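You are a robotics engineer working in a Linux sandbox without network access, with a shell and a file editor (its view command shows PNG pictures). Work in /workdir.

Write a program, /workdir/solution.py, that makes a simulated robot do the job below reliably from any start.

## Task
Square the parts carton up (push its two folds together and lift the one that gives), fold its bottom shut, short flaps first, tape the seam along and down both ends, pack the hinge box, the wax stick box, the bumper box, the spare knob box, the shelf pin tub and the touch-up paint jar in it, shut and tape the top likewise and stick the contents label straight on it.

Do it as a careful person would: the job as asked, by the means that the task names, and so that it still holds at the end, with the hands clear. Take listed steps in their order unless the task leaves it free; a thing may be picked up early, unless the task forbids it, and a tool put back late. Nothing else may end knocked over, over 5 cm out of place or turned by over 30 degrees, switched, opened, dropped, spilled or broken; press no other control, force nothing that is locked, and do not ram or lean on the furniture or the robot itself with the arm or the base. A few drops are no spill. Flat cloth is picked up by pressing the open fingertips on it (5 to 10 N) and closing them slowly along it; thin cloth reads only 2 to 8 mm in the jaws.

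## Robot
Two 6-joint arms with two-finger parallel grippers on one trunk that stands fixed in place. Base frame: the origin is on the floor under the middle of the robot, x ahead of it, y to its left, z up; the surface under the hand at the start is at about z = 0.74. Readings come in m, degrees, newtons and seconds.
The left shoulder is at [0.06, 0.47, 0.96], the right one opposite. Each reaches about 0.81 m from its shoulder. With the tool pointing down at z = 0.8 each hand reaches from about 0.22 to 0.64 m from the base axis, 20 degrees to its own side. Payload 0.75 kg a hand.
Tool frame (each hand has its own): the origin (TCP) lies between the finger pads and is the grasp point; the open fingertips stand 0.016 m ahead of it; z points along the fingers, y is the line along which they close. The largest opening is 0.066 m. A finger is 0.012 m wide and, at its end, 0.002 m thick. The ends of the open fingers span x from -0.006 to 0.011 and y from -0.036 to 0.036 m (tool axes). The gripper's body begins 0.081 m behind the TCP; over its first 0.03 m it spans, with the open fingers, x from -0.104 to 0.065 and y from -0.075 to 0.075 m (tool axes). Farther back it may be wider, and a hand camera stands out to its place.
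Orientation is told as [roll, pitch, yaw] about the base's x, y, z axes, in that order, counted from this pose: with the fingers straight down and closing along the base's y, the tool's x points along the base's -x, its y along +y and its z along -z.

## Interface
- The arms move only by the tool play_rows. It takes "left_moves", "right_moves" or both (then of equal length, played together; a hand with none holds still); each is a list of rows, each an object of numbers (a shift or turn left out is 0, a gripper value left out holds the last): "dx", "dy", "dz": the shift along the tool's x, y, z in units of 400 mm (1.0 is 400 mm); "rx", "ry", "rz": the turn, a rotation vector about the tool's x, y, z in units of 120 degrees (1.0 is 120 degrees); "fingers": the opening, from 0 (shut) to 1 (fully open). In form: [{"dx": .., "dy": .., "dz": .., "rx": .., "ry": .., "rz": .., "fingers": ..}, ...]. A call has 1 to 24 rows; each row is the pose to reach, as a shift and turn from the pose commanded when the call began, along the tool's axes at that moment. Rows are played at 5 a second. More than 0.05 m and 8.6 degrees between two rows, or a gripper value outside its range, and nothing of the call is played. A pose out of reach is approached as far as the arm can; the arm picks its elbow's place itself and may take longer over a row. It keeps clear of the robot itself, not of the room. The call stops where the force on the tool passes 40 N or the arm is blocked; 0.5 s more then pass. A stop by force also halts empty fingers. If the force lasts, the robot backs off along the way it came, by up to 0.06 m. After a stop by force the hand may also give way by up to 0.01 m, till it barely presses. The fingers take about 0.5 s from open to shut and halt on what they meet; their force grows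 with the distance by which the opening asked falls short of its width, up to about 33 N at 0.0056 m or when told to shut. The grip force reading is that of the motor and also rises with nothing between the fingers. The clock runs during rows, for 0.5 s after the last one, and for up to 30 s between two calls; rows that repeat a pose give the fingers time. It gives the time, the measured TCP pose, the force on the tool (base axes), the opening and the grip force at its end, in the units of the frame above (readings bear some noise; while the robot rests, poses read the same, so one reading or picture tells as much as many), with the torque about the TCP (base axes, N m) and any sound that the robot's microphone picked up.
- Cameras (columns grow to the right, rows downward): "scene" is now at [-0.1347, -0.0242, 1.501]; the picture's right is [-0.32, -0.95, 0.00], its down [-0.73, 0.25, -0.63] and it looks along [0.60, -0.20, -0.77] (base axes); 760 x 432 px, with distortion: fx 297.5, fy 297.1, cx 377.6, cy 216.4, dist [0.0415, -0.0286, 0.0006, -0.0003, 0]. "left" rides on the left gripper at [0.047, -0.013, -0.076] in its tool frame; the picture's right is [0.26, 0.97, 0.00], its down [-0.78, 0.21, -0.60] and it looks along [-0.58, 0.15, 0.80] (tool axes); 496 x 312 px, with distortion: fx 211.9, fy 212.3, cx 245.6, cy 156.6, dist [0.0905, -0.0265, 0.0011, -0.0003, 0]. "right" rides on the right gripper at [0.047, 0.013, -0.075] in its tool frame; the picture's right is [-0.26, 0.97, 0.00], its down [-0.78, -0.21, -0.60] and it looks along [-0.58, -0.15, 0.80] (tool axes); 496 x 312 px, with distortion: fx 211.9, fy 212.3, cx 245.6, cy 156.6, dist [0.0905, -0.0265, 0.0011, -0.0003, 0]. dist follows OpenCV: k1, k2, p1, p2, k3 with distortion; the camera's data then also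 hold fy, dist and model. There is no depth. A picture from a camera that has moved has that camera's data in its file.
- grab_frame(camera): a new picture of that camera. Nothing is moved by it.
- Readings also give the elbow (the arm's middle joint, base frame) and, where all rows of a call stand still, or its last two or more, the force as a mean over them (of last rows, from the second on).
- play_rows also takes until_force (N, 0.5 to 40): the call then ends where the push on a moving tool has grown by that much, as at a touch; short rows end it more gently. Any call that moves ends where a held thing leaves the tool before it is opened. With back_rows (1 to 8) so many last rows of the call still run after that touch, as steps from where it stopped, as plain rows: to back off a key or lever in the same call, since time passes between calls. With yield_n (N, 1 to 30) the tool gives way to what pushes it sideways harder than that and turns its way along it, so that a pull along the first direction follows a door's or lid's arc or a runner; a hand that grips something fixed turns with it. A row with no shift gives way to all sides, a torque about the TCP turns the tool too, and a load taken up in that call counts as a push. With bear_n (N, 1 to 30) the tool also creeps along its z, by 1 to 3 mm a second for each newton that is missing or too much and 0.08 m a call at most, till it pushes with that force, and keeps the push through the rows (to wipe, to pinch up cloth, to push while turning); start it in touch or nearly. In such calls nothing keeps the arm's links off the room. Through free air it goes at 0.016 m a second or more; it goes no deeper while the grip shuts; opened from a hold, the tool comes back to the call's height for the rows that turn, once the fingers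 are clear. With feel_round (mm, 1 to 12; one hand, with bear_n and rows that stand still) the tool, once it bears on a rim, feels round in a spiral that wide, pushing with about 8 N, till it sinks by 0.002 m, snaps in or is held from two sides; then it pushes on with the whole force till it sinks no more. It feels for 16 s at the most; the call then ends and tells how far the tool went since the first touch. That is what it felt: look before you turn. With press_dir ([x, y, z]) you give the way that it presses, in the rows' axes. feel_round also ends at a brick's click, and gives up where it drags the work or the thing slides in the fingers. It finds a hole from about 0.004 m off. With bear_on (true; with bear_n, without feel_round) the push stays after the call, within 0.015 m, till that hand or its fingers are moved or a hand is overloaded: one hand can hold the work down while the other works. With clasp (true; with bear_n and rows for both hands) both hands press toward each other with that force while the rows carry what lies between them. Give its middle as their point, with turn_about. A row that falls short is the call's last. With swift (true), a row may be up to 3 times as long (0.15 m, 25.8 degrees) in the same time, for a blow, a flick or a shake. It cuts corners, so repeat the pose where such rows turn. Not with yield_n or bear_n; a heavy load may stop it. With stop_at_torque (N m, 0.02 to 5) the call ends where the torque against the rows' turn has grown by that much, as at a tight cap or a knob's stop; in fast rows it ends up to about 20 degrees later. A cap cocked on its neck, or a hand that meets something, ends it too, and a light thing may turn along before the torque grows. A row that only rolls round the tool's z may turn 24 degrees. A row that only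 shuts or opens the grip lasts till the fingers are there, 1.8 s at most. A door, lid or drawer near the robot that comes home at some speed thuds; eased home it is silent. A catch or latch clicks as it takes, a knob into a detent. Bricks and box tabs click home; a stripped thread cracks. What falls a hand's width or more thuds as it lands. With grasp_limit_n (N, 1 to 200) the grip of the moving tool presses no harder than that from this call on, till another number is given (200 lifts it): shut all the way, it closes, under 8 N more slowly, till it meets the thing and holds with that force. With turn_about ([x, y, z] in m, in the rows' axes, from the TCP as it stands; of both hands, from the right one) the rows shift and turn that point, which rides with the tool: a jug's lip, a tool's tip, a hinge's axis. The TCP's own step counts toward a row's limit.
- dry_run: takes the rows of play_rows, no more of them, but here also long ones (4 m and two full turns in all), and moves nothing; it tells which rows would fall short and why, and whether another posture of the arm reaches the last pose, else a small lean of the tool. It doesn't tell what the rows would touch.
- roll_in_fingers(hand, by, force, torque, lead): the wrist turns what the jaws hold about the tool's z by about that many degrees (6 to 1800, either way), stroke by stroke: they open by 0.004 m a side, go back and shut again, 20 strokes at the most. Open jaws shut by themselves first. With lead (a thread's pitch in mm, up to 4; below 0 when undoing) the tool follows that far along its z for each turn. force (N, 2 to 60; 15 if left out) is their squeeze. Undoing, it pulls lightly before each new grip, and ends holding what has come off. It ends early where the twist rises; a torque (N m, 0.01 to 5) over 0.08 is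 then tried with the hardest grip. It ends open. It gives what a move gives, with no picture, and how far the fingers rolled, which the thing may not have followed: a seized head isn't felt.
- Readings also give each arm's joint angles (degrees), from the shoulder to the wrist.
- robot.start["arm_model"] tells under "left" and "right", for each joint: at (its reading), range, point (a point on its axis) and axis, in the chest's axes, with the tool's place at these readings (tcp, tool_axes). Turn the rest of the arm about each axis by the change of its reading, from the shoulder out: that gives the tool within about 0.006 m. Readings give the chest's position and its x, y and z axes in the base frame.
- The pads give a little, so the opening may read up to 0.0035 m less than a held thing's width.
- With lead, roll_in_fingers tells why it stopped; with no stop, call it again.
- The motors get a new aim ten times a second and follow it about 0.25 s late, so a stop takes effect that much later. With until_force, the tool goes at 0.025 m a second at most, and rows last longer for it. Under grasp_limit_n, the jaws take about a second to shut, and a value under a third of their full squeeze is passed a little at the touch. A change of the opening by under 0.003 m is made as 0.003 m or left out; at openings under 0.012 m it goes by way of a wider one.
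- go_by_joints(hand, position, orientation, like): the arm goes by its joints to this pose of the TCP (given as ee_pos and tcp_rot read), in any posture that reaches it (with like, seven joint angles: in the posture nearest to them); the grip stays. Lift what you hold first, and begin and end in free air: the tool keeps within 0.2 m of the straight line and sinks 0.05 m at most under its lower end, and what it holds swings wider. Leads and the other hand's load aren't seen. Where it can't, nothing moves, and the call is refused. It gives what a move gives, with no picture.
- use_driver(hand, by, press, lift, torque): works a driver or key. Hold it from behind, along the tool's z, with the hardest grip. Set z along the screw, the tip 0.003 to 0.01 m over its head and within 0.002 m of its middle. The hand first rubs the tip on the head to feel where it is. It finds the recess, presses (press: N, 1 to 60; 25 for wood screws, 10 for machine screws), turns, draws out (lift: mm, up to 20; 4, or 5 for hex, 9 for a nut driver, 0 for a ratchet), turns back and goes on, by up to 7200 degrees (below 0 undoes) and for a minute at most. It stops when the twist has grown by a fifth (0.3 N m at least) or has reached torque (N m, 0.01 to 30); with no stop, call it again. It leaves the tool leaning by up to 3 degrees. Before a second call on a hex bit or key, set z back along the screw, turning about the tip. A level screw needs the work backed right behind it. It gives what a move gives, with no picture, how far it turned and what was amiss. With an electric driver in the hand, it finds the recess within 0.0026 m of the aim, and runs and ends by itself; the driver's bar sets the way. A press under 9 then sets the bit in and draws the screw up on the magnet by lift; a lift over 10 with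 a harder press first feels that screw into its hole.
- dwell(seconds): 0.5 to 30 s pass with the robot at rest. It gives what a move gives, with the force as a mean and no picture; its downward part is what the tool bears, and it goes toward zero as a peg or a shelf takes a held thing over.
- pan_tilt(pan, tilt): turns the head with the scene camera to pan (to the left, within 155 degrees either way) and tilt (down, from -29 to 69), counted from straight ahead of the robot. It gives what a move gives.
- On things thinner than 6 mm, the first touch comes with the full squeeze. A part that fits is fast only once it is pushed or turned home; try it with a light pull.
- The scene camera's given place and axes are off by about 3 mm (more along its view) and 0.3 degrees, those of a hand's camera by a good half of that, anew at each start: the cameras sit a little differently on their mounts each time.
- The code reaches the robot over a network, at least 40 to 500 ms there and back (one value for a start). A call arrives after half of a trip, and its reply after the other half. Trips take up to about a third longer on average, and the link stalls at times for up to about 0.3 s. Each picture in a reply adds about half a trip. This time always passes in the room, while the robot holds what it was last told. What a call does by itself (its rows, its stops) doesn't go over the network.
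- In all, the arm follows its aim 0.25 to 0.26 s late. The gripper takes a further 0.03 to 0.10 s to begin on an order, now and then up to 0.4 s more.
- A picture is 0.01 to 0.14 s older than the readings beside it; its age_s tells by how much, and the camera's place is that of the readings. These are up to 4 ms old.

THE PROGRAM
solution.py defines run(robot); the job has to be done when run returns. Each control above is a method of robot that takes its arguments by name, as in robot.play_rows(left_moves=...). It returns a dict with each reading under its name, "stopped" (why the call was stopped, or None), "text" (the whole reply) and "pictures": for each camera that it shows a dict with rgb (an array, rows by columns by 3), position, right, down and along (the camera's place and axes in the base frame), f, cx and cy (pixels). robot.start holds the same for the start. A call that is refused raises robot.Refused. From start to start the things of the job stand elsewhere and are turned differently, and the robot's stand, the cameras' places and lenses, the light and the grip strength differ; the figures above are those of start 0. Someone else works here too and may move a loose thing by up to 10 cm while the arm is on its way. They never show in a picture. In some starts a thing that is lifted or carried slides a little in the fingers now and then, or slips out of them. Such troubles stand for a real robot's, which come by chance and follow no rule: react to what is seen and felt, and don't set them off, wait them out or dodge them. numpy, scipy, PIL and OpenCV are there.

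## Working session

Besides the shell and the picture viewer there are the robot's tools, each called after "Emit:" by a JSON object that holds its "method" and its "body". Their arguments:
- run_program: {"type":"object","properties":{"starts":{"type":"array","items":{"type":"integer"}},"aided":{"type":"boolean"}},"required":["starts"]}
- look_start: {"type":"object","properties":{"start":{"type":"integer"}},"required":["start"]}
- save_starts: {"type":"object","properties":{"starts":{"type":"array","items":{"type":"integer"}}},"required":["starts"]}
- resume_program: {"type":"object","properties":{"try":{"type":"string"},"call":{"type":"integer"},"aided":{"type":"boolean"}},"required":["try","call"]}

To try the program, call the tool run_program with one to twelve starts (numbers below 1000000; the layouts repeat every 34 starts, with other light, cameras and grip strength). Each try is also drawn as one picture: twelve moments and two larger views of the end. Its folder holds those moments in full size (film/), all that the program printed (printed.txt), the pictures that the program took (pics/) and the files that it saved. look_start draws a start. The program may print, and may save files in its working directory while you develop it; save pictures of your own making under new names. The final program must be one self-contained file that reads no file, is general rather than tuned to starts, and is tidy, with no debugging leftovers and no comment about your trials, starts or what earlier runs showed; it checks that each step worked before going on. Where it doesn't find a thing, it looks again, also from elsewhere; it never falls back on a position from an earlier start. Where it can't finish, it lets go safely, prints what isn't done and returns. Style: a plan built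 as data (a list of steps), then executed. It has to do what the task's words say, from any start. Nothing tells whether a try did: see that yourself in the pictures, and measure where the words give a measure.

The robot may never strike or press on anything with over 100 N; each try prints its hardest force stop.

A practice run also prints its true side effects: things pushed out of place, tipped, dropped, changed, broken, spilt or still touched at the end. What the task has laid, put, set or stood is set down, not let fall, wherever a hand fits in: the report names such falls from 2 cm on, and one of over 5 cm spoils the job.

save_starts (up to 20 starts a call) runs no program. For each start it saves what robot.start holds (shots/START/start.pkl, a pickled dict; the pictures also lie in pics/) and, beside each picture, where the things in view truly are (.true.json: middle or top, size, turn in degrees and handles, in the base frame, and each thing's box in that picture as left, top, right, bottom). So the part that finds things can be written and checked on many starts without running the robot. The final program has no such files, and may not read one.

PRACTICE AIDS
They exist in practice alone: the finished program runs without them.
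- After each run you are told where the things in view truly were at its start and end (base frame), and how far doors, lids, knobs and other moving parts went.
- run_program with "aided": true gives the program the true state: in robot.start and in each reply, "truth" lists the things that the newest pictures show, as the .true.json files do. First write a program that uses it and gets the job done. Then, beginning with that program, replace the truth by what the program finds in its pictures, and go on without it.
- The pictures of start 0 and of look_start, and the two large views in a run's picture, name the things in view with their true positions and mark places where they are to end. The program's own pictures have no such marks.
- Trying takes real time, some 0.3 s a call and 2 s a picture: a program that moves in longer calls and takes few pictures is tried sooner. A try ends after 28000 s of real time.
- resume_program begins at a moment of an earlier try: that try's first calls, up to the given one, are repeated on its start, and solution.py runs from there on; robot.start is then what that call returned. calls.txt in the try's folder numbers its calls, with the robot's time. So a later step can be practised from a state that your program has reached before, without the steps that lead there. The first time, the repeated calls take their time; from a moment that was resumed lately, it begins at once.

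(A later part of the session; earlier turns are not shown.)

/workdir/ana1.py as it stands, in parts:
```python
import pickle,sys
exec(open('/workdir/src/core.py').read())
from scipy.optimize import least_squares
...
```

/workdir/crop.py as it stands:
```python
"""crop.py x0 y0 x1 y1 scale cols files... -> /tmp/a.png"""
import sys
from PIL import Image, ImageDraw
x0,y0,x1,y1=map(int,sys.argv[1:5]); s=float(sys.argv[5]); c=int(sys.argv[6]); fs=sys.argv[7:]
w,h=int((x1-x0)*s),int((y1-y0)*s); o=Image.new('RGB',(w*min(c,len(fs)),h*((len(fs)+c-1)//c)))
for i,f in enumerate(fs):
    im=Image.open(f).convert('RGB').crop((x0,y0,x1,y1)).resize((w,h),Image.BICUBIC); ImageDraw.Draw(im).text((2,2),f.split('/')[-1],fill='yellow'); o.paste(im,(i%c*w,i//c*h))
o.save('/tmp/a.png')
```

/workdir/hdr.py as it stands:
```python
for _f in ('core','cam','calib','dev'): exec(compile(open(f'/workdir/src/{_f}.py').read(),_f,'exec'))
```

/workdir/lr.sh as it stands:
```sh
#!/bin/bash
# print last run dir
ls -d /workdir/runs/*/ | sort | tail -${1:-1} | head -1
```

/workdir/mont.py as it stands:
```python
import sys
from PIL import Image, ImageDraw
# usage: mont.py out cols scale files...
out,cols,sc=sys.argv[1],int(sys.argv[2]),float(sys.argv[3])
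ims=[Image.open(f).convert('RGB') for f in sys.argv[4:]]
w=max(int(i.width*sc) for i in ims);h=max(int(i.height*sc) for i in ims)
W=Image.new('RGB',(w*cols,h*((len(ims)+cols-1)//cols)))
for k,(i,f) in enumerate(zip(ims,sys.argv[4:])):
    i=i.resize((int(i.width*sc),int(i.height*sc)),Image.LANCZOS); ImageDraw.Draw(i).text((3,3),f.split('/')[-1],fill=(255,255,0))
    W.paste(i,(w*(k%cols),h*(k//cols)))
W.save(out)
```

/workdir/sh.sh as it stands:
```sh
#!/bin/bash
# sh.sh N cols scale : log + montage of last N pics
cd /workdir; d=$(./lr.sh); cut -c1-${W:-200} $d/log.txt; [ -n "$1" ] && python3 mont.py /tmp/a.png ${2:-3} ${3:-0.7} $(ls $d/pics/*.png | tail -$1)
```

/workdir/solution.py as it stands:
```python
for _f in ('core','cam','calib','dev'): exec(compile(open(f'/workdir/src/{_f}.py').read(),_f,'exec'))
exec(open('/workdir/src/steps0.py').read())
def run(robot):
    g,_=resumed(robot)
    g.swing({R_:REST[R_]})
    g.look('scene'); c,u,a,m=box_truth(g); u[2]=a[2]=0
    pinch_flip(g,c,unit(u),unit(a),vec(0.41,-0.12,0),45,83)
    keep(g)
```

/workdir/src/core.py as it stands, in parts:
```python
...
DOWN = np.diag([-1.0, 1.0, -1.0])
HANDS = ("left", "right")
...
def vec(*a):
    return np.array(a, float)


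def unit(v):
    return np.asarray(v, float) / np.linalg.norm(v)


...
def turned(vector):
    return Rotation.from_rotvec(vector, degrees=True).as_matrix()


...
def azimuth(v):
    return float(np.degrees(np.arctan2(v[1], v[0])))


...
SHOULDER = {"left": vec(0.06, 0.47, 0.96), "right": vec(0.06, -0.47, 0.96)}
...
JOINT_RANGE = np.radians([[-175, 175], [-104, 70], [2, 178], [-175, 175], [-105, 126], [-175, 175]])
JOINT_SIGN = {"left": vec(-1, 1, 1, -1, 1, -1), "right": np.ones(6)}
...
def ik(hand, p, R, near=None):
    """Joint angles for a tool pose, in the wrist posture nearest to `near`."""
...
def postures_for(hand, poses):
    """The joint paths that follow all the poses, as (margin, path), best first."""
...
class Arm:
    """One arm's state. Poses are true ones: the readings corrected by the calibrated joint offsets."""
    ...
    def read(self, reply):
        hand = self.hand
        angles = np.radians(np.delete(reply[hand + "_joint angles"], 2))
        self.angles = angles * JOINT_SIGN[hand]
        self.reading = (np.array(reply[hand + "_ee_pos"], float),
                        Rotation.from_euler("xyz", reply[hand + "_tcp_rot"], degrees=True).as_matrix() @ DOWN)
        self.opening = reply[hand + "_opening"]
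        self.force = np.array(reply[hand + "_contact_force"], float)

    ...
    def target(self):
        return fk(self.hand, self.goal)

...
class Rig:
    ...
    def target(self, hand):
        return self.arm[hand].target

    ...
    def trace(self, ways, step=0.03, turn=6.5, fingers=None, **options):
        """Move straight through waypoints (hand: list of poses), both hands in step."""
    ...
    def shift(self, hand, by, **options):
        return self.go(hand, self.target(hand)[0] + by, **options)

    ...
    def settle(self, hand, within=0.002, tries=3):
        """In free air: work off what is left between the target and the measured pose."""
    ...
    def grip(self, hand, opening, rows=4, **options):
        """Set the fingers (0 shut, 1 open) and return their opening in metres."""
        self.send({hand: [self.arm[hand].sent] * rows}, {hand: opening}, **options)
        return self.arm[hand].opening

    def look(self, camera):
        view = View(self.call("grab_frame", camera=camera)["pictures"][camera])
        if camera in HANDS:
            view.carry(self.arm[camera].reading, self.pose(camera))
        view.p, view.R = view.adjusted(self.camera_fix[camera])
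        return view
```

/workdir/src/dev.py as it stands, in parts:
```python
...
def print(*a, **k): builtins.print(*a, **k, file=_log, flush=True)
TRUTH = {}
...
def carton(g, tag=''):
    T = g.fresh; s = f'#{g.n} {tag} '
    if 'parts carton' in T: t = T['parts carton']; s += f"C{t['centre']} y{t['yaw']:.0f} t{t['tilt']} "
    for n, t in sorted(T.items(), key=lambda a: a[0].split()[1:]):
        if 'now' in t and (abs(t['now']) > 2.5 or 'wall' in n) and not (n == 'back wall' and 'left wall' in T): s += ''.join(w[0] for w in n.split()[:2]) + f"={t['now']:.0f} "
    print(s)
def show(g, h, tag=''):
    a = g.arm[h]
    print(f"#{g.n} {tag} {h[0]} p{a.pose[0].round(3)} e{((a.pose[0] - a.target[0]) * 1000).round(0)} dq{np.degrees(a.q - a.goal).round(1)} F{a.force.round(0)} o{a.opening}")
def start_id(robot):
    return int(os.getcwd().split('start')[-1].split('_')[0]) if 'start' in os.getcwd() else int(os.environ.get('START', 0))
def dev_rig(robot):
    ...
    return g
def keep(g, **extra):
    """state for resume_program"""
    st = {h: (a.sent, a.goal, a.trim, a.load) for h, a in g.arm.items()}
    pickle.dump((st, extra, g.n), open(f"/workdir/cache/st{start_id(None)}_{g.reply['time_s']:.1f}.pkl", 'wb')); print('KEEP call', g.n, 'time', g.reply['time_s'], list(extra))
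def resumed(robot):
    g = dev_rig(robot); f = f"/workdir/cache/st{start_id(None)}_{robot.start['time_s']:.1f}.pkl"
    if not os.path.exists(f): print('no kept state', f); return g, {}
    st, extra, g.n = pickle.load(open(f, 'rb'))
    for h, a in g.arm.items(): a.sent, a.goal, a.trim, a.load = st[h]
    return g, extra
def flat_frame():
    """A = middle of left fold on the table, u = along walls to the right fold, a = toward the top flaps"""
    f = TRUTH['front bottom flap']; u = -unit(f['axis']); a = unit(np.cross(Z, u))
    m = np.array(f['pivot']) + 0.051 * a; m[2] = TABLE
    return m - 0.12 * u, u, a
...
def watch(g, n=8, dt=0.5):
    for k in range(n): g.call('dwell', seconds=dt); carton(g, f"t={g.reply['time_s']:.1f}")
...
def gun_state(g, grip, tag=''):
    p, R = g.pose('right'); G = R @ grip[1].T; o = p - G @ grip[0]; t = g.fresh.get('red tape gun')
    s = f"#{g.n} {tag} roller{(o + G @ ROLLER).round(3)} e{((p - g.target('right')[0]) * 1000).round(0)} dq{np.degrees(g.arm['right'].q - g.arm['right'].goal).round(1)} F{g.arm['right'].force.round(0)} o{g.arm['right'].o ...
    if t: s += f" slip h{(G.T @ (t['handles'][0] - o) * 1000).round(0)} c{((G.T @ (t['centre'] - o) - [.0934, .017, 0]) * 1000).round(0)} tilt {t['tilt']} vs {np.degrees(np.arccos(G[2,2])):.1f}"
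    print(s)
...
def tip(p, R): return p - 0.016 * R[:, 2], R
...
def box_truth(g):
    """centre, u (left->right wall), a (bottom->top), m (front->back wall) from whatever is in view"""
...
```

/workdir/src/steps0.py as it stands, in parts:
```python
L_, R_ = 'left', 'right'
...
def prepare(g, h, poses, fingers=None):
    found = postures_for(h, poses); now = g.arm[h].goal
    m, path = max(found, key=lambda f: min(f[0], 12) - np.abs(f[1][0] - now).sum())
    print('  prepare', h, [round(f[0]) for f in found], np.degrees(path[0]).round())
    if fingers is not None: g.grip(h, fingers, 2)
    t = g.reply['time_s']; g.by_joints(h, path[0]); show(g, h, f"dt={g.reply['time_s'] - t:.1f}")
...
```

View /tmp/a.png

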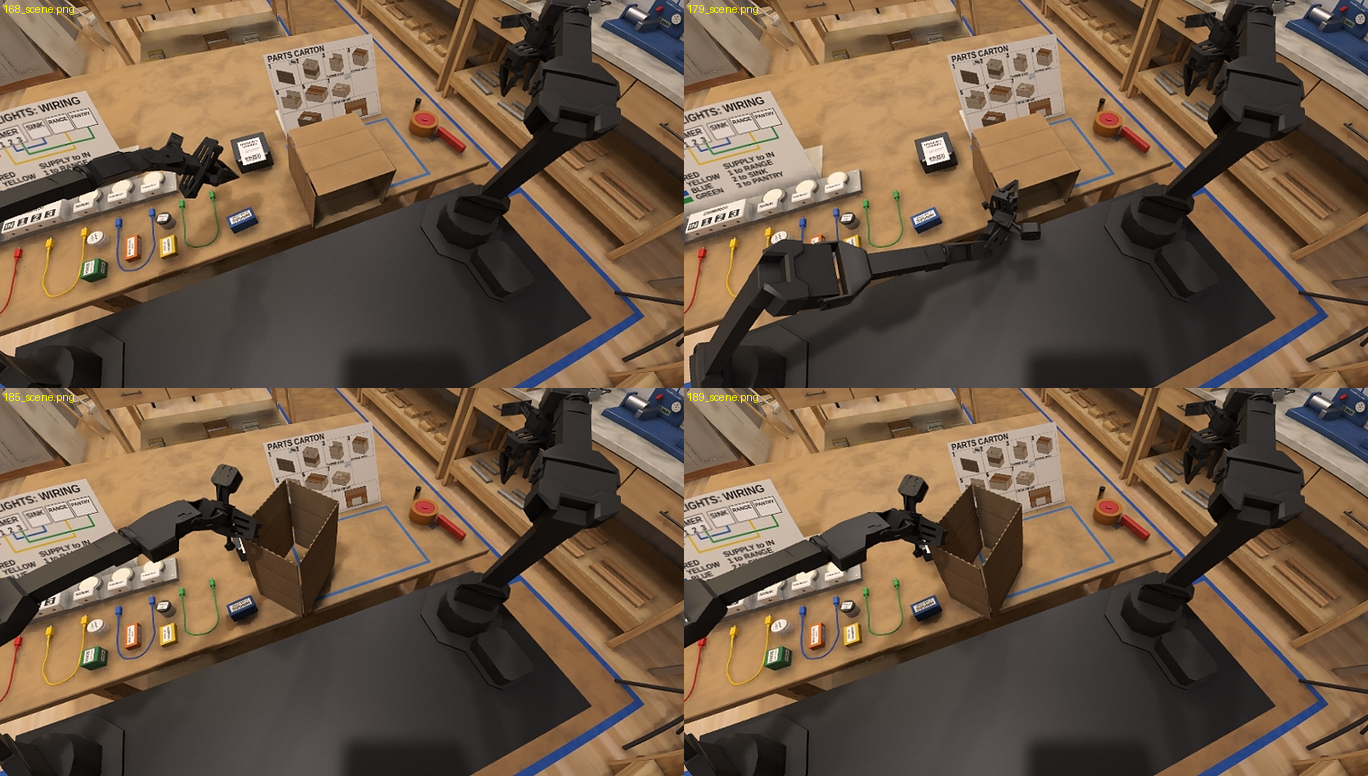

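```bash
cd /workdir
cat >> src/steps0.py <<'E'
def flap_tip(hinge, inward, th, r=0.065, off=0.004):
    t = np.radians(th); return hinge + r * (np.cos(t) * Z + np.sin(t) * inward) + off * (np.sin(t) * Z - np.cos(t) * inward)
E
cat hdr.py - > solution.py <<'E'
exec(open('/workdir/src/steps0.py').read())
def run(robot):
    g,_=resumed(robot)
    g.look('scene'); c,u,a,m=box_truth(g); u[2]=0; u=unit(u)
    H=c+0.1205*u+0.047*Z; R=aim(azimuth(-u),62,180)
    for R in (aim(azimuth(-u),62,r) for r in (0,90,-90,180)):
        try: print([round(f[0]) for f in postures_for(R_,[tip(flap_tip(H,-u,th),R) for th in range(-20,150,10)])])
        except Trouble as e: print(e)
    R=aim(azimuth(-u),65,-90)
    way=lambda a,b,r=0.065: [tip(flap_tip(H,-u,th,r),R) for th in np.linspace(a,b,int(abs(a-b)/12)+2)]
    p0=tip(flap_tip(H,-u,-25),R)
    prepare(g,R_,[(p0[0]+0.1*Z,R)]+way(-25,150),0)
    g.go(R_,*p0); g.settle(R_)
    at=-25
    for top,back in ((30,-10),(60,-10),(90,10),(115,30),(135,50),(150,60)):
        g.trace({R_:way(at,top)},step=0.015); show(g,R_,f'to {top}'); carton(g); g.look('scene')
        g.trace({R_:way(top,back)},step=0.015); carton(g,'released'); watch(g,1,3); at=back
E
python3 - <<'E'
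import os; os.chdir('/tmp/w'); os.environ['START']='0'
exec(open('/workdir/hdr.py').read()); exec(open('/workdir/src/steps0.py').read())
import builtins; print=builtins.print
u=unit(vec(.72,-.7,0)); H=vec(.405,-.118,.877)+0.1205*u+0.047*Z
for az in (0,-20,-40):
  for r in (0,90,-90,180):
    R=aim(azimuth(-u)+az,65,r)
    try: print(az,r,[round(f[0]) for f in postures_for(R_,[tip(flap_tip(H,-u,th),R) for th in range(-25,150,10)])])
    except Trouble as e: print(e)
E
```

```text
0 0 [17]
0 90 [17]
0 -90 [13]
0 180 [17]
-20 0 [32, 11]
-20 90 [32]
-20 -90 [11]
-20 180 [32, 11]
-40 0 [43, 19]
-40 90 [43, 2]
-40 -90 [19, 2]
-40 180 [43, 19]
```

Emit:
{"method": "resume_program", "body": {"try": "033_start0", "call": 153, "aided": true}}

```text
start 0: the program crashed; ended at 263 s after 1 calls; force stops 0; side effects: spares carton back bottom is still touched; spares carton left bottom is still touched; picture: runs/034_start0/film.png
truly, at the start (base frame, m): hinge box middle [0.308, 0.049, 0.76], turned 97.0 degrees; parts carton inside top [0.425, -0.26, 0.828], turned -90.0 degrees; wax stick box middle [0.345, -0.045, 0.751], turned -89.0 degrees; bumper box middle [0.424, 0.112, 0.75], turned 159.0 degrees; spare knob box middle [0.42, -0.045, 0.76], turned -89.0 degrees; shelf pin tub middle [0.502, 0.003, 0.757], turned 146.0 degrees; touch-up paint jar middle [0.414, 0.019, 0.761], turned -159.0 degrees; contents label middle [0.59, 0.005, 0.815], turned -90.0 degrees; parts carton front bottom flap middle [0.376, -0.26, 0.742], turned to 0.0 degrees (shut 90.0, open 0.0); parts carton left bottom flap middle [0.38, -0.225, 0.749], turned to 0.0 degrees (shut 90.0, open 0.0); parts carton back bottom flap middle [0.376, -0.43, 0.752],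 turned to 0.0 degrees (shut 90.0, open 0.0); parts carton left wall middle [0.47, -0.225, 0.749], turned to 2.0 degrees (shut 90.0, open 0.0); parts carton back wall middle [0.47, -0.43, 0.752], turned to 178.0 degrees (shut 90.0, open 0.0); parts carton left top flap middle [0.56, -0.225, 0.749], turned to 0.0 degrees (shut 90.0, open 0.0); parts carton front top flap middle [0.564, -0.26, 0.742], turned to 0.0 degrees (shut 90.0, open 0.0); parts carton back top flap middle [0.564, -0.43, 0.752], turned to 0.0 degrees (shut 90.0, open 0.0)
truly, at the end (base frame, m): parts carton middle [0.337, -0.17, 0.878], turned -44.0 degrees; hinge box middle [0.361, 0.094, 0.76], turned 98.0 degrees; parts carton inside top [0.397, -0.107, 0.922], turned -44.0 degrees; wax stick box middle [0.393, 0.407, 0.751], turned 1.0 degrees; bumper box middle [0.358, 0.311, 0.75], turned -179.0 degrees; spare knob box middle [0.355, 0.499, 0.76], turned 0.0 degrees; shelf pin tub middle [0.456, 0.499, 0.757], turned -165.0 degrees; touch-up paint jar middle [0.446, 0.31, 0.761], turned -106.0 degrees; contents label middle [0.59, 0.005, 0.815], turned -90.0 degrees; parts carton back bottom flap middle [0.474, -0.065, 0.972], turned to 0.4 degrees (shut 90.0, open 0.0); parts carton left bottom flap middle [0.318, -0.031, 0.966], turned to -0.9 degrees (shut 90.0, open 0.0); parts carton back wall middle [0.475, -0.065, 0.878], turned to 99.1 degrees (shut 90.0, open 0.0); parts carton left wall middle [0.319, -0.032, 0.876], turned to 80.9 degrees (shut 90.0, open 0.0); parts carton front bottom flap middle [0.336, -0.169, 0.971], turned to 0.5 degrees (shut 90.0, open 0.0); parts carton right bottom flap middle [0.492, -0.202, 0.969], turned to 0.0 degrees (shut 90.0, open 0.0);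 parts carton back top flap middle [0.477, -0.066, 0.784], turned to -0.3 degrees (shut 90.0, open 0.0)
truly, parts that move: parts carton front bottom flap turns from 90 (shut) to 0 (open) degrees: 0 at the start, 0 to 0.5 on the way, 0.5 at the end; parts carton left bottom flap turns from 90 (shut) to 0 (open) degrees: 0 at the start, -0.9 to 0 on the way, -0.9 at the end; parts carton back bottom flap turns from 90 (shut) to 0 (open) degrees: 0 at the start, -2.4 to 1.7 on the way, 0.4 at the end; parts carton left wall turns from 90 (shut) to 0 (open) degrees: 2 at the start, 2 to 82.9 on the way, 80.9 at the end; parts carton back wall turns from 90 (shut) to 0 (open) degrees: 178 at the start, 97.1 to 178 on the way, 99.1 at the end; parts carton left top flap turns from 90 (shut) to 0 (open) degrees: 0 at the start, 0 to 0 on the way, 0 at the end; parts carton front top flap turns from 90 (shut) to 0 (open) degrees: 0 at the start, 0 to 0 on the way, 0 at the end; parts carton back top flap turns from 90 (shut) to 0 (open) degrees: 0 at the start, -0.4 to 0 on the way, -0.3 at the end
Traceback (most recent call last):
  File "solution.py", line 13, in run
    prepare(g,R_,[(p0[0]+0.1*Z,R)]+way(-25,150),0)
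    ~~~~~~~^^^^^^^^^^^^^^^^^^^^^^^^^^^^^^^^^^^^^^^
  File "<string>", line 29, in prepare
  File "core", line 163, in postures_for
  File "core", line 123, in ik
<run_path>.OutOfReach: the right arm does not reach [ 0.52  -0.228  1.096]
```

```bash
cd /workdir; ./sh.sh; python3 crop.py 230 20 530 280 1.4 3 $(ls $(./lr.sh)/pics/*scene.png | tail -6)
```

```text
no kept state /workdir/cache/st0_262.7.pkl
   box c[ 0.406 -0.117  0.878] u[ 0.72 -0.7   0.01] a[ 0.01 -0.01 -1.  ] th81 n8 res2.0
[15]
[15]
[13]
[15]
```

View /tmp/a.png

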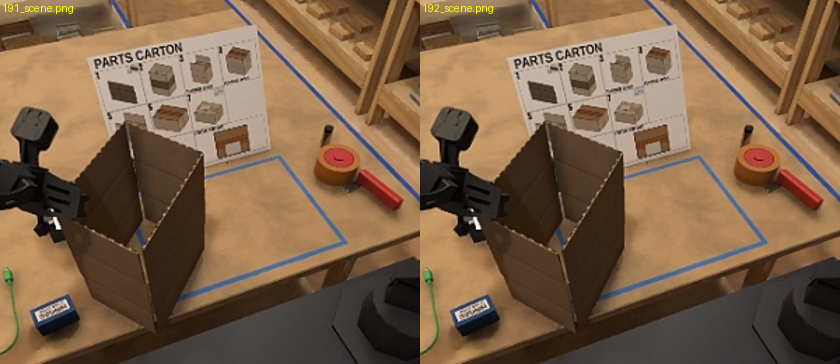

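```bash
cd /workdir; python3 - <<'E'
s=open('src/dev.py').read()
a=s.index('def keep(g'); b=s.index('def flat_frame')
s=s[:a]+'''def keep(g, **extra):
    """state for resume_program"""
    st = {h: (a.sent, a.goal, a.trim, a.load) for h, a in g.arm.items()}
    if g.reply['time_s'] < 0: return
    extra['_reply'] = {k: v for k, v in g.reply.items() if k != 'pictures'}; extra['_truth'] = dict(TRUTH); extra['_fresh'] = dict(g.fresh)
    pickle.dump((st, extra, g.n), open(f"/workdir/cache/st{start_id(None)}_{g.reply['time_s']:.1f}.pkl", 'wb')); print('KEEP call', g.n, 'time', g.reply['time_s'], [k for k in extra if k[0] != '_'])
def resumed(robot):
    g = dev_rig(robot); t = robot.start['time_s']
    fs = sorted((round(abs(float(f.split('_')[-1][:-4]) - t) * 2), -os.path.getmtime(f), f) for f in glob.glob(f"/workdir/cache/st{start_id(None)}_*.pkl"))
    if not fs or fs[0][0] > 1: print('no kept state', t); return g, {}
    st, extra, g.n = pickle.load(open(fs[0][2], 'rb')); TRUTH.update({**extra.get('_truth', {}), **g.fresh})
    for h, a in g.arm.items(): a.sent, a.goal, a.trim, a.load = st[h]
    return g, extra
'''+s[b:]
open('src/dev.py','w').write(s)
E
cat > mock.py <<'E'
"""kinematic dry check of solution.py: python3 mock.py [start [kept time]]"""
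import sys,pickle,json,os,runpy,copy,glob
exec(open('/workdir/src/core.py').read())
class Mock:
    class Refused(Exception): pass
    def __init__(s,n,t=None):
        s.start=pickle.load(open(f'/workdir/shots/{n}/start.pkl','rb')); s.pics=s.start['pictures']
        s.start['truth']=[t for c in('scene','left','right') for t in json.load(open(f'/workdir/shots/{n}/pics/000_{c}.true.json'))['things']]
        s.start['truth'].append({'name': 'red tape gun', 'centre': [0.494, -0.681, 0.769], 'yaw': 10.0, 'tilt': 0,'handles': [[0.405, -0.714, 0.769]]})
        if t:
            ex=pickle.load(open(f'/workdir/cache/st{n}_{t}.pkl','rb'))[1]; s.start.update(ex['_reply']); s.start['truth']=list({**ex['_truth'],**ex['_fresh']}.values())
        s.r=dict(s.start); s.r['text']='time_s'; s.r['stopped']=None; A={h:Arm(h,s.r) for h in HANDS}; s.P={h:A[h].reading for h in A}; s.Q={h:A[h].angles for h in A}; s.n=0
        if t:
            for h,x in pickle.load(open(f'/workdir/cache/st{n}_{t}.pkl','rb'))[0].items(): s.P[h]=x[0]
        s.r['time_s']=-1.0
    def put(s,h):
        q=np.degrees(s.Q[h])*JOINT_SIGN[h]
        s.r[h+'_ee_pos']=s.P[h][0];s.r[h+'_tcp_rot']=Rotation.from_matrix(s.P[h][1]@DOWN.T).as_euler('xyz',degrees=True);s.r[h+'_joint angles']=np.insert(q,2,0)
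    def play_rows(s,**k):
        s.n+=1
        for h in SHOULDER:
            p0,R0=s.P[h]
            for row in k.get(h+'_moves',[]):
                p=p0+R0@vec(*[row.get(a,0) for a in('dx','dy','dz')])*.4;R=R0@turned(vec(*[row.get(a,0) for a in('rx','ry','rz')])*120)
                q=ik(h,p,R,s.Q[h])
                if (q<JOINT_RANGE[:,0]).any() or (q>JOINT_RANGE[:,1]).any() or np.abs(q-s.Q[h]).max()>0.6: print('MOCK: bad row call',s.n,h,p,np.degrees(q).round())
                s.P[h]=p,R;s.Q[h]=q
            s.put(h)
        return dict(s.r)
    def go_by_joints(s,hand,position,orientation,like):
        s.n+=1; s.Q[hand]=np.radians(np.delete(like,2))*JOINT_SIGN[hand]; s.P[hand]=vec(*position),Rotation.from_euler('xyz',orientation,degrees=True).as_matrix()@DOWN; s.put(hand); return dict(s.r)
    def __getattr__(s,n):
        def f(**k): s.n+=1; return dict(s.r)
        return f
os.makedirs('/tmp/mock',exist_ok=True);os.chdir('/tmp/mock');n=int(sys.argv[1]) if len(sys.argv)>1 else 0;os.environ['START']=str(n)
runpy.run_path('/workdir/solution.py')['run'](Mock(n,sys.argv[2] if len(sys.argv)>2 else None));print('mock ok')
E
sed -i 's/prepare(g,R_,\[(p0\[0\]+0.1\*Z,R)\]/prepare(g,R_,[(p0[0]+0.1*u,R)]/' solution.py; sed -i '/for R in (aim/,/except Trouble/d' solution.py; cat solution.py
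```

```text
for _f in ('core','cam','calib','dev'): exec(compile(open(f'/workdir/src/{_f}.py').read(),_f,'exec'))
exec(open('/workdir/src/steps0.py').read())
def run(robot):
    g,_=resumed(robot)
    g.look('scene'); c,u,a,m=box_truth(g); u[2]=0; u=unit(u)
    H=c+0.1205*u+0.047*Z; R=aim(azimuth(-u),62,180)
    R=aim(azimuth(-u),65,-90)
    way=lambda a,b,r=0.065: [tip(flap_tip(H,-u,th,r),R) for th in np.linspace(a,b,int(abs(a-b)/12)+2)]
    p0=tip(flap_tip(H,-u,-25),R)
    prepare(g,R_,[(p0[0]+0.1*u,R)]+way(-25,150),0)
    g.go(R_,*p0); g.settle(R_)
    at=-25
    for top,back in ((30,-10),(60,-10),(90,10),(115,30),(135,50),(150,60)):
        g.trace({R_:way(at,top)},step=0.015); show(g,R_,f'to {top}'); carton(g); g.look('scene')
        g.trace({R_:way(top,back)},step=0.015); carton(g,'released'); watch(g,1,3); at=back
```

Emit:
{"method": "resume_program", "body": {"try": "033_start0", "call": 153, "aided": true}}

```text
start 0: the program crashed; ended at 263 s after 1 calls; force stops 0; side effects: spares carton back bottom is still touched; spares carton left bottom is still touched; picture: runs/035_start0/film.png
truly, at the start (base frame, m): hinge box middle [0.308, 0.049, 0.76], turned 97.0 degrees; parts carton inside top [0.425, -0.26, 0.828], turned -90.0 degrees; wax stick box middle [0.345, -0.045, 0.751], turned -89.0 degrees; bumper box middle [0.424, 0.112, 0.75], turned 159.0 degrees; spare knob box middle [0.42, -0.045, 0.76], turned -89.0 degrees; shelf pin tub middle [0.502, 0.003, 0.757], turned 146.0 degrees; touch-up paint jar middle [0.414, 0.019, 0.761], turned -159.0 degrees; contents label middle [0.59, 0.005, 0.815], turned -90.0 degrees; parts carton front bottom flap middle [0.376, -0.26, 0.742], turned to 0.0 degrees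 (shut 90.0, open 0.0); parts carton left bottom flap middle [0.38, -0.225, 0.749], turned to 0.0 degrees (shut 90.0, open 0.0); parts carton back bottom flap middle [0.376, -0.43, 0.752], turned to 0.0 degrees (shut 90.0, open 0.0); parts carton left wall middle [0.47, -0.225, 0.749], turned to 2.0 degrees (shut 90.0, open 0.0); parts carton back wall middle [0.47, -0.43, 0.752], turned to 178.0 degrees (shut 90.0, open 0.0); parts carton left top flap middle [0.56, -0.225, 0.749], turned to 0.0 degrees (shut 90.0, open 0.0); parts carton front top flap middle [0.564, -0.26, 0.742], turned to 0.0 degrees (shut 90.0, open 0.0); parts carton back top flap middle [0.564, -0.43, 0.752], turned to 0.0 degrees (shut 90.0, open 0.0)
truly, at the end (base frame, m): parts carton middle [0.337, -0.17, 0.878], turned -44.0 degrees; hinge box middle [0.361, 0.094, 0.76], turned 98.0 degrees; parts carton inside top [0.397, -0.107, 0.922], turned -44.0 degrees; wax stick box middle [0.393, 0.407, 0.751], turned 1.0 degrees; bumper box middle [0.358, 0.311, 0.75], turned -179.0 degrees; spare knob box middle [0.355, 0.499, 0.76], turned 0.0 degrees; shelf pin tub middle [0.456, 0.499, 0.757], turned -165.0 degrees; touch-up paint jar middle [0.446, 0.31, 0.761], turned -106.0 degrees; contents label middle [0.59, 0.005, 0.815], turned -90.0 degrees; parts carton back bottom flap middle [0.474, -0.065, 0.972], turned to 0.4 degrees (shut 90.0, open 0.0); parts carton left bottom flap middle [0.318, -0.031, 0.966], turned to -0.9 degrees (shut 90.0, open 0.0); parts carton back wall middle [0.475, -0.065, 0.878], turned to 99.1 degrees (shut 90.0, open 0.0); parts carton left wall middle [0.319, -0.032, 0.876], turned to 80.9 degrees (shut 90.0, open 0.0); parts carton front bottom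 flap middle [0.336, -0.169, 0.971], turned to 0.5 degrees (shut 90.0, open 0.0); parts carton right bottom flap middle [0.492, -0.202, 0.969], turned to 0.0 degrees (shut 90.0, open 0.0); parts carton back top flap middle [0.476, -0.066, 0.784], turned to -0.3 degrees (shut 90.0, open 0.0)
truly, parts that move: parts carton front bottom flap turns from 90 (shut) to 0 (open) degrees: 0 at the start, 0 to 0.5 on the way, 0.5 at the end; parts carton left bottom flap turns from 90 (shut) to 0 (open) degrees: 0 at the start, -0.9 to 0 on the way, -0.9 at the end; parts carton back bottom flap turns from 90 (shut) to 0 (open) degrees: 0 at the start, 0 to 0.4 on the way, 0.4 at the end; parts carton left wall turns from 90 (shut) to 0 (open) degrees: 2 at the start, 2 to 81 on the way, 80.9 at the end; parts carton back wall turns from 90 (shut) to 0 (open) degrees: 178 at the start, 99 to 178 on the way, 99.1 at the end; parts carton left top flap turns from 90 (shut) to 0 (open) degrees: 0 at the start, 0 to 0 on the way, 0 at the end; parts carton front top flap turns from 90 (shut) to 0 (open) degrees: 0 at the start, 0 to 0 on the way, 0 at the end; parts carton back top flap turns from 90 (shut) to 0 (open) degrees: 0 at the start, -0.3 to 0 on the way, -0.3 at the end
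Traceback (most recent call last):
  File "solution.py", line 10, in run
    prepare(g,R_,[(p0[0]+0.1*u,R)]+way(-25,150),0)
    ~~~~~~~^^^^^^^^^^^^^^^^^^^^^^^^^^^^^^^^^^^^^^^
  File "<string>", line 29, in prepare
  File "core", line 163, in postures_for
  File "core", line 123, in ik
<run_path>.OutOfReach: the right arm does not reach [ 0.592 -0.297  0.996]
```

```bash
cd /workdir; ./sh.sh; python3 crop.py 230 20 530 280 1.4 3 $(ls $(./lr.sh)/pics/*scene.png | tail -6)
```

```text
   box c[ 0.406 -0.117  0.878] u[ 0.72 -0.7   0.01] a[ 0.01 -0.01 -1.  ] th81 n8 res2.0
```

View /tmp/a.png

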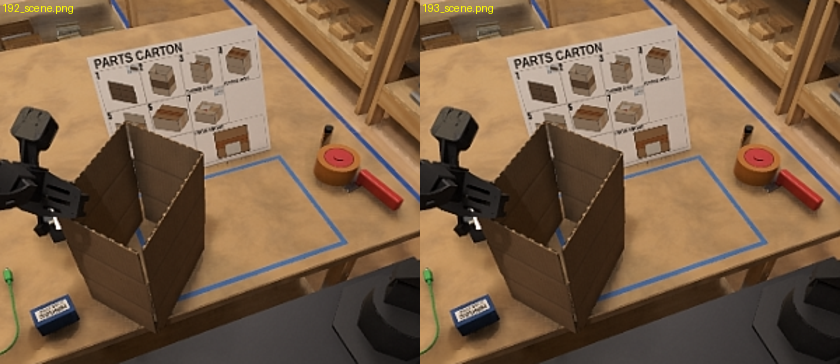

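```bash
cd /workdir; python3 - <<'E'
s=open('src/dev.py').read()
s=s.replace("""a.load = st[h]
    return g, extra""","""a.load = st[h]
    if '_reply' not in extra and g.fresh: extra.update(_reply={k: v for k, v in robot.start.items() if k != 'pictures'}, _truth=dict(TRUTH), _fresh=dict(g.fresh)); pickle.dump((st, extra, g.n), open(fs[0][2], 'wb'))
    return g, extra""")
open('src/dev.py','w').write(s)
import os; os.chdir('/tmp/w'); os.environ['START']='0'
exec(open('/workdir/hdr.py').read()); exec(open('/workdir/src/steps0.py').read())
import builtins; print=builtins.print
u=unit(vec(.72,-.7,0)); H=vec(.406,-.117,.878)+0.1205*u+0.047*Z
for r in (0,90,-90,180):
    R=aim(100,62,r); p0=tip(flap_tip(H,-u,-25),R)
    try: print(r,[round(f[0]) for f in postures_for(R_,[(p0[0]-0.08*Y,R)]+[tip(flap_tip(H,-u,th),R) for th in range(-25,151,5)])])
    except Trouble as e: print(e)
E
sed -i 's/R=aim(azimuth(-u),65,-90)/R=aim(100,62,180)/; s/p0\[0\]+0.1\*u/p0[0]-0.08*Y/' solution.py
```

```text
0 [41, 20]
90 [41]
-90 [20]
180 [41, 20]
```

Emit:
{"method": "resume_program", "body": {"try": "033_start0", "call": 153, "aided": true}}

```text
start 0: the program ran to its end; ended at 326 s after 31 calls; force stops 0; side effects: spares carton back bottom is still touched; spares carton right bottom is still touched; picture: runs/036_start0/film.png
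truly, at the start (base frame, m): hinge box middle [0.308, 0.049, 0.76], turned 97.0 degrees; parts carton inside top [0.425, -0.26, 0.828], turned -90.0 degrees; wax stick box middle [0.345, -0.045, 0.751], turned -89.0 degrees; bumper box middle [0.424, 0.112, 0.75], turned 159.0 degrees; spare knob box middle [0.42, -0.045, 0.76], turned -89.0 degrees; shelf pin tub middle [0.502, 0.003, 0.757], turned 146.0 degrees; touch-up paint jar middle [0.414, 0.019, 0.761], turned -159.0 degrees; contents label middle [0.59, 0.005, 0.815], turned -90.0 degrees; parts carton front bottom flap middle [0.376, -0.26, 0.742], turned to 0.0 degrees (shut 90.0, open 0.0); parts carton left bottom flap middle [0.38, -0.225, 0.749], turned to 0.0 degrees (shut 90.0, open 0.0); parts carton back bottom flap middle [0.376, -0.43, 0.752], turned to 0.0 degrees (shut 90.0, open 0.0); parts carton left wall middle [0.47, -0.225, 0.749], turned to 2.0 degrees (shut 90.0, open 0.0); parts carton back wall middle [0.47, -0.43, 0.752], turned to 178.0 degrees (shut 90.0, open 0.0); parts carton left top flap middle [0.56, -0.225, 0.749], turned to 0.0 degrees (shut 90.0, open 0.0); parts carton front top flap middle [0.564, -0.26, 0.742], turned to 0.0 degrees (shut 90.0, open 0.0); parts carton back top flap middle [0.564, -0.43, 0.752], turned to 0.0 degrees (shut 90.0, open 0.0)
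truly, at the end (base frame, m): parts carton middle [0.303, -0.076, 0.879], turned -44.0 degrees; hinge box middle [0.361, 0.094, 0.76], turned 98.0 degrees; parts carton inside top [0.363, -0.013, 0.922], turned -44.0 degrees; wax stick box middle [0.393, 0.407, 0.751], turned 1.0 degrees; bumper box middle [0.358, 0.311, 0.75], turned -179.0 degrees; spare knob box middle [0.355, 0.499, 0.76], turned 0.0 degrees; shelf pin tub middle [0.456, 0.499, 0.757], turned -165.0 degrees; touch-up paint jar middle [0.446, 0.31, 0.761], turned -106.0 degrees; contents label middle [0.59, 0.005, 0.815], turned -90.0 degrees; parts carton right bottom flap middle [0.477, -0.153, 0.968], turned to 0.7 degrees (shut 90.0, open 0.0); parts carton back bottom flap middle [0.475, -0.063, 0.97], turned to 1.5 degrees (shut 90.0, open 0.0); parts carton right wall middle [0.476, -0.155, 0.878], turned to 46.7 degrees (shut 90.0, open 0.0); parts carton left bottom flap middle [0.303, 0.017, 0.968], turned to -0.9 degrees (shut 90.0, open 0.0); parts carton front bottom flap middle [0.304, -0.074, 0.973], turned to 0.4 degrees (shut 90.0, open 0.0); parts carton back wall middle [0.475, -0.064, 0.876], turned to 133.3 degrees (shut 90.0, open 0.0); parts carton left wall middle [0.302, 0.015, 0.878], turned to 46.7 degrees (shut 90.0, open 0.0)
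truly, parts that move: parts carton front bottom flap turns from 90 (shut) to 0 (open) degrees: 0 at the start, 0 to 0.5 on the way, 0.4 at the end; parts carton left bottom flap turns from 90 (shut) to 0 (open) degrees: 0 at the start, -1 to 0 on the way, -0.9 at the end; parts carton back bottom flap turns from 90 (shut) to 0 (open) degrees: 0 at the start, -0.4 to 1.5 on the way, 1.5 at the end; parts carton left wall turns from 90 (shut) to 0 (open) degrees: 2 at the start, 2 to 81 on the way, 46.7 at the end; parts carton back wall turns from 90 (shut) to 0 (open) degrees: 178 at the start, 99 to 178 on the way, 133.3 at the end; parts carton left top flap turns from 90 (shut) to 0 (open) degrees: 0 at the start, 0 to 0 on the way, 0 at the end; parts carton front top flap turns from 90 (shut) to 0 (open) degrees: 0 at the start, 0 to 0 on the way, 0 at the end; parts carton back top flap turns from 90 (shut) to 0 (open) degrees: 0 at the start, -0.3 to 0 on the way, -0.3 at the end
```

```bash
cd /workdir; ./sh.sh; python3 crop.py 230 20 530 280 1.4 3 $(ls $(./lr.sh)/pics/*scene.png | tail -6)
```

```text
   box c[ 0.406 -0.117  0.878] u[ 0.72 -0.7   0.01] a[ 0.01 -0.01 -1.  ] th81 n8 res2.0
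  prepare right [41, 20] [ 8. 25. 72. 28. 85. 85.]
#156 dt=2.4 r p[ 0.513 -0.313  0.993] e[-3. -3. -3.] dq[-0.1 -0.1  0.7 -0.5  0.2 -0.4] F[-16.  -3.  -2.] o0.0
#161 to 30 r p[ 0.475 -0.191  0.997] e[ 2. -3.  0.] dq[-0.3  0.1 -0.2 -0.2  0.2  0.1] F[7. 1. 0.] o0.0
#161  C[0.311, -0.117, 0.877] y-44 t90 rb=4 rw=61 lw=61 
#163 released C[0.311, -0.117, 0.877] y-44 t90 rw=61 lw=61 
#164 t=279.7 C[0.311, -0.117, 0.877] y-44 t90 rw=61 lw=61 
#165 to 60 r p[ 0.457 -0.174  0.974] e[ 2. -3. -1.] dq[-0.4  0.   0.1 -0.2 -0.1 -0.1] F[ 1. -2. -1.] o0.0
#165  C[0.306, -0.084, 0.877] y-43 t90 rb=3 rw=49 lw=49 
#167 released C[0.315, -0.128, 0.877] y-44 t90 rw=64 lw=64 
#168 t=288.1 C[0.315, -0.128, 0.877] y-44 t90 rw=64 lw=64 
#169 to 90 r p[ 0.449 -0.165  0.945] e[ 2. -2.  2.] dq[-0.2 -0.2 -0.1 -0.2  0.1  0.3] F[2. 1. 0.] o0.0
#169  C[0.305, -0.066, 0.877] y-43 t90 rw=43 bw=137 
#171 released C[0.322, -0.142, 0.877] y-43 t90 rw=70 lw=70 
#172 t=297.6 C[0.321, -0.142, 0.877] y-44 t90 rw=70 lw=70 
#173 to 115 r p[ 0.453 -0.163  0.933] e[ 2.  4. 18.] dq[-0.1 -1.6 -0.4  1.2  0.  -0.2] F[ 2.  1. 13.] o0.0
#173  C[0.306, -0.064, 0.876] y-43 t90 rw=43 bw=137 
#175 released C[0.309, -0.11, 0.877] y-43 t90 rw=58 lw=58 
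#176 t=307.1 C[0.309, -0.11, 0.877] y-44 t90 rw=58 lw=58 
#177 to 135 r p[ 0.46  -0.174  0.898] e[1. 1. 2.] dq[ 0.  -0.2 -0.2  0.1  0.   0. ] F[9. 4. 2.] o0.0
#177  C[0.305, -0.078, 0.876] y-43 t90 rw=48 bw=132 
#179 released C[0.304, -0.085, 0.878] y-43 t91 rw=50 lw=50 
#180 t=316.6 C[0.304, -0.085, 0.878] y-44 t91 rw=50 lw=50 
#181 to 150 r p[ 0.468 -0.182  0.888] e[-1.  1.  4.] dq[ 0.1 -0.4  0.   0.   0.1  0.3] F[3. 2. 0.] o0.0
#181  C[0.307, -0.094, 0.877] y-43 t90 rw=53 bw=127 
#183 released C[0.303, -0.076, 0.879] y-44 t91 rw=47 lw=47 
#184 t=326.2 C[0.303, -0.076, 0.879] y-44 t91 rw=47 lw=47 
```

View /tmp/a.png

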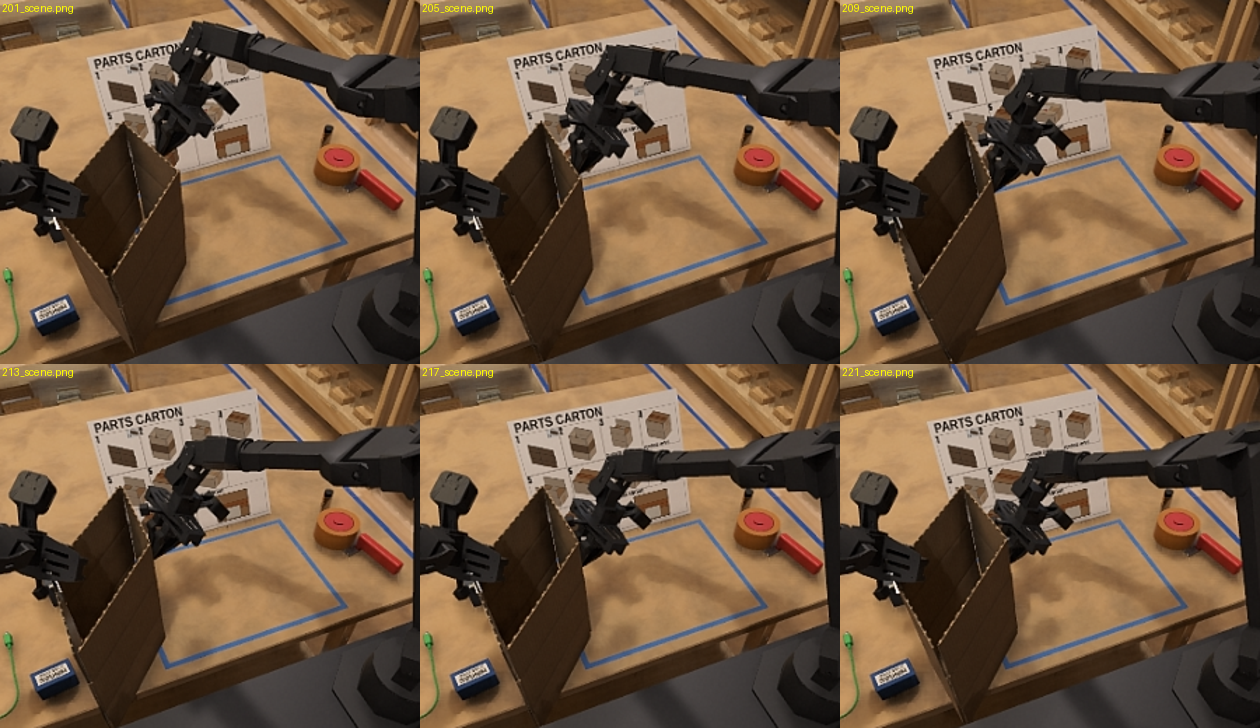

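```bash
cd /workdir; cat hdr.py - > solution.py <<'E'
exec(open('/workdir/src/steps0.py').read())
def run(robot):
    g,_=resumed(robot)
    g.grip(L_,0.6); p,R=g.target(L_); g.go(L_,p-0.06*R[:,2]+0.02*Z); g.shift(L_,0.06*Z+0.04*Y)
    g.look('scene'); c,u,a,m=box_truth(g); u[2]=0; u=unit(u)
    S={L_:(c-0.1205*u+0.047*Z,u,aim(-50,62,180)),R_:(c+0.1205*u+0.047*Z,-u,aim(105,62,180))}
    way=lambda a,b,r=0.065: {h:[tip(flap_tip(H,n,th,r),R) for th in np.linspace(a,b,int(abs(a-b)/12)+2)] for h,(H,n,R) in S.items()}
    w=way(-25,150)
    for h,d in ((L_,0.06*Y+0.03*Z),(R_,-0.08*Y)):
        prepare(g,h,[(w[h][0][0]+d,w[h][0][1])]+w[h],0)
        g.go(h,*w[h][0]); g.settle(h)
    at=-25
    for top,back in ((20,-10),(50,-10),(90,10),(115,30),(135,50),(150,60)):
        g.trace(way(at,top),step=0.015); show(g,L_,f'to {top}'); show(g,R_); carton(g); g.look('scene')
        g.trace(way(top,back),step=0.015); carton(g,'released'); watch(g,1,3); at=back
    keep(g)
E
python3 mock.py 0 262.6 2>&1 | tail -3
```

```text
mock ok
```

Emit:
{"method": "resume_program", "body": {"try": "033_start0", "call": 153, "aided": true}}

```text
start 0: the program ran to its end; ended at 338 s after 38 calls; force stops 1, the hardest at 40 N; side effects: spares carton right bottom is still touched; spares carton front bottom is still touched; picture: runs/037_start0/film.png
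truly, at the start (base frame, m): hinge box middle [0.308, 0.049, 0.76], turned 97.0 degrees; parts carton inside top [0.425, -0.26, 0.828], turned -90.0 degrees; wax stick box middle [0.345, -0.045, 0.751], turned -89.0 degrees; bumper box middle [0.424, 0.112, 0.75], turned 159.0 degrees; spare knob box middle [0.42, -0.045, 0.76], turned -89.0 degrees; shelf pin tub middle [0.502, 0.003, 0.757], turned 146.0 degrees; touch-up paint jar middle [0.414, 0.019, 0.761], turned -159.0 degrees; contents label middle [0.59, 0.005, 0.815], turned -90.0 degrees; parts carton front bottom flap middle [0.376, -0.26, 0.742], turned to 0.0 degrees (shut 90.0, open 0.0); parts carton left bottom flap middle [0.38, -0.225, 0.749], turned to 0.0 degrees (shut 90.0, open 0.0); parts carton back bottom flap middle [0.376, -0.43, 0.752], turned to 0.0 degrees (shut 90.0, open 0.0); parts carton left wall middle [0.47, -0.225, 0.749], turned to 2.0 degrees (shut 90.0, open 0.0); parts carton back wall middle [0.47, -0.43, 0.752], turned to 178.0 degrees (shut 90.0, open 0.0); parts carton left top flap middle [0.56, -0.225, 0.749], turned to 0.0 degrees (shut 90.0, open 0.0); parts carton front top flap middle [0.564, -0.26, 0.742], turned to 0.0 degrees (shut 90.0, open 0.0); parts carton back top flap middle [0.564, -0.43, 0.752], turned to 0.0 degrees (shut 90.0, open 0.0)
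truly, at the end (base frame, m): parts carton middle [0.342, -0.206, 0.89], turned 17.0 degrees; hinge box middle [0.361, 0.094, 0.76], turned 98.0 degrees; parts carton inside top [0.313, -0.116, 0.916], turned 17.0 degrees; wax stick box middle [0.393, 0.407, 0.751], turned 1.0 degrees; bumper box middle [0.358, 0.311, 0.75], turned -179.0 degrees; spare knob box middle [0.355, 0.499, 0.76], turned 0.0 degrees; shelf pin tub middle [0.456, 0.499, 0.757], turned -165.0 degrees; touch-up paint jar middle [0.446, 0.31, 0.761], turned -106.0 degrees; contents label middle [0.59, 0.005, 0.815], turned -90.0 degrees; parts carton right bottom flap middle [0.501, -0.092, 0.986], turned to 0.3 degrees (shut 90.0, open 0.0); parts carton back bottom flap middle [0.441, -0.06, 0.975], turned to 0.9 degrees (shut 90.0, open 0.0); parts carton left bottom flap middle [0.27, -0.158, 0.964], turned to 1.2 degrees (shut 90.0, open 0.0); parts carton right wall middle [0.514, -0.108, 0.898], turned to 32.5 degrees (shut 90.0, open 0.0); parts carton front bottom flap middle [0.329, -0.19, 0.982], turned to -0.1 degrees (shut 90.0, open 0.0); parts carton back wall middle [0.454, -0.075, 0.883], turned to 147.5 degrees (shut 90.0, open 0.0); parts carton left wall middle [0.282, -0.173, 0.876], turned to 32.5 degrees (shut 90.0, open 0.0)
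truly, parts that move: parts carton front bottom flap turns from 90 (shut) to 0 (open) degrees: 0 at the start, -1.5 to 0.5 on the way, -0.1 at the end; parts carton left bottom flap turns from 90 (shut) to 0 (open) degrees: 0 at the start, -1.1 to 4.9 on the way, 1.2 at the end; parts carton back bottom flap turns from 90 (shut) to 0 (open) degrees: 0 at the start, -1.4 to 0.9 on the way, 0.9 at the end; parts carton left wall turns from 90 (shut) to 0 (open) degrees: 2 at the start, 2 to 81 on the way, 32.5 at the end; parts carton back wall turns from 90 (shut) to 0 (open) degrees: 178 at the start, 99 to 178 on the way, 147.5 at the end; parts carton left top flap turns from 90 (shut) to 0 (open) degrees: 0 at the start, 0 to 0 on the way, -0 at the end; parts carton front top flap turns from 90 (shut) to 0 (open) degrees: 0 at the start, -6.9 to 1.4 on the way, -1.1 at the end; parts carton back top flap turns from 90 (shut) to 0 (open) degrees: 0 at the start, -1.4 to 0 on the way, -1.2 at the end
```

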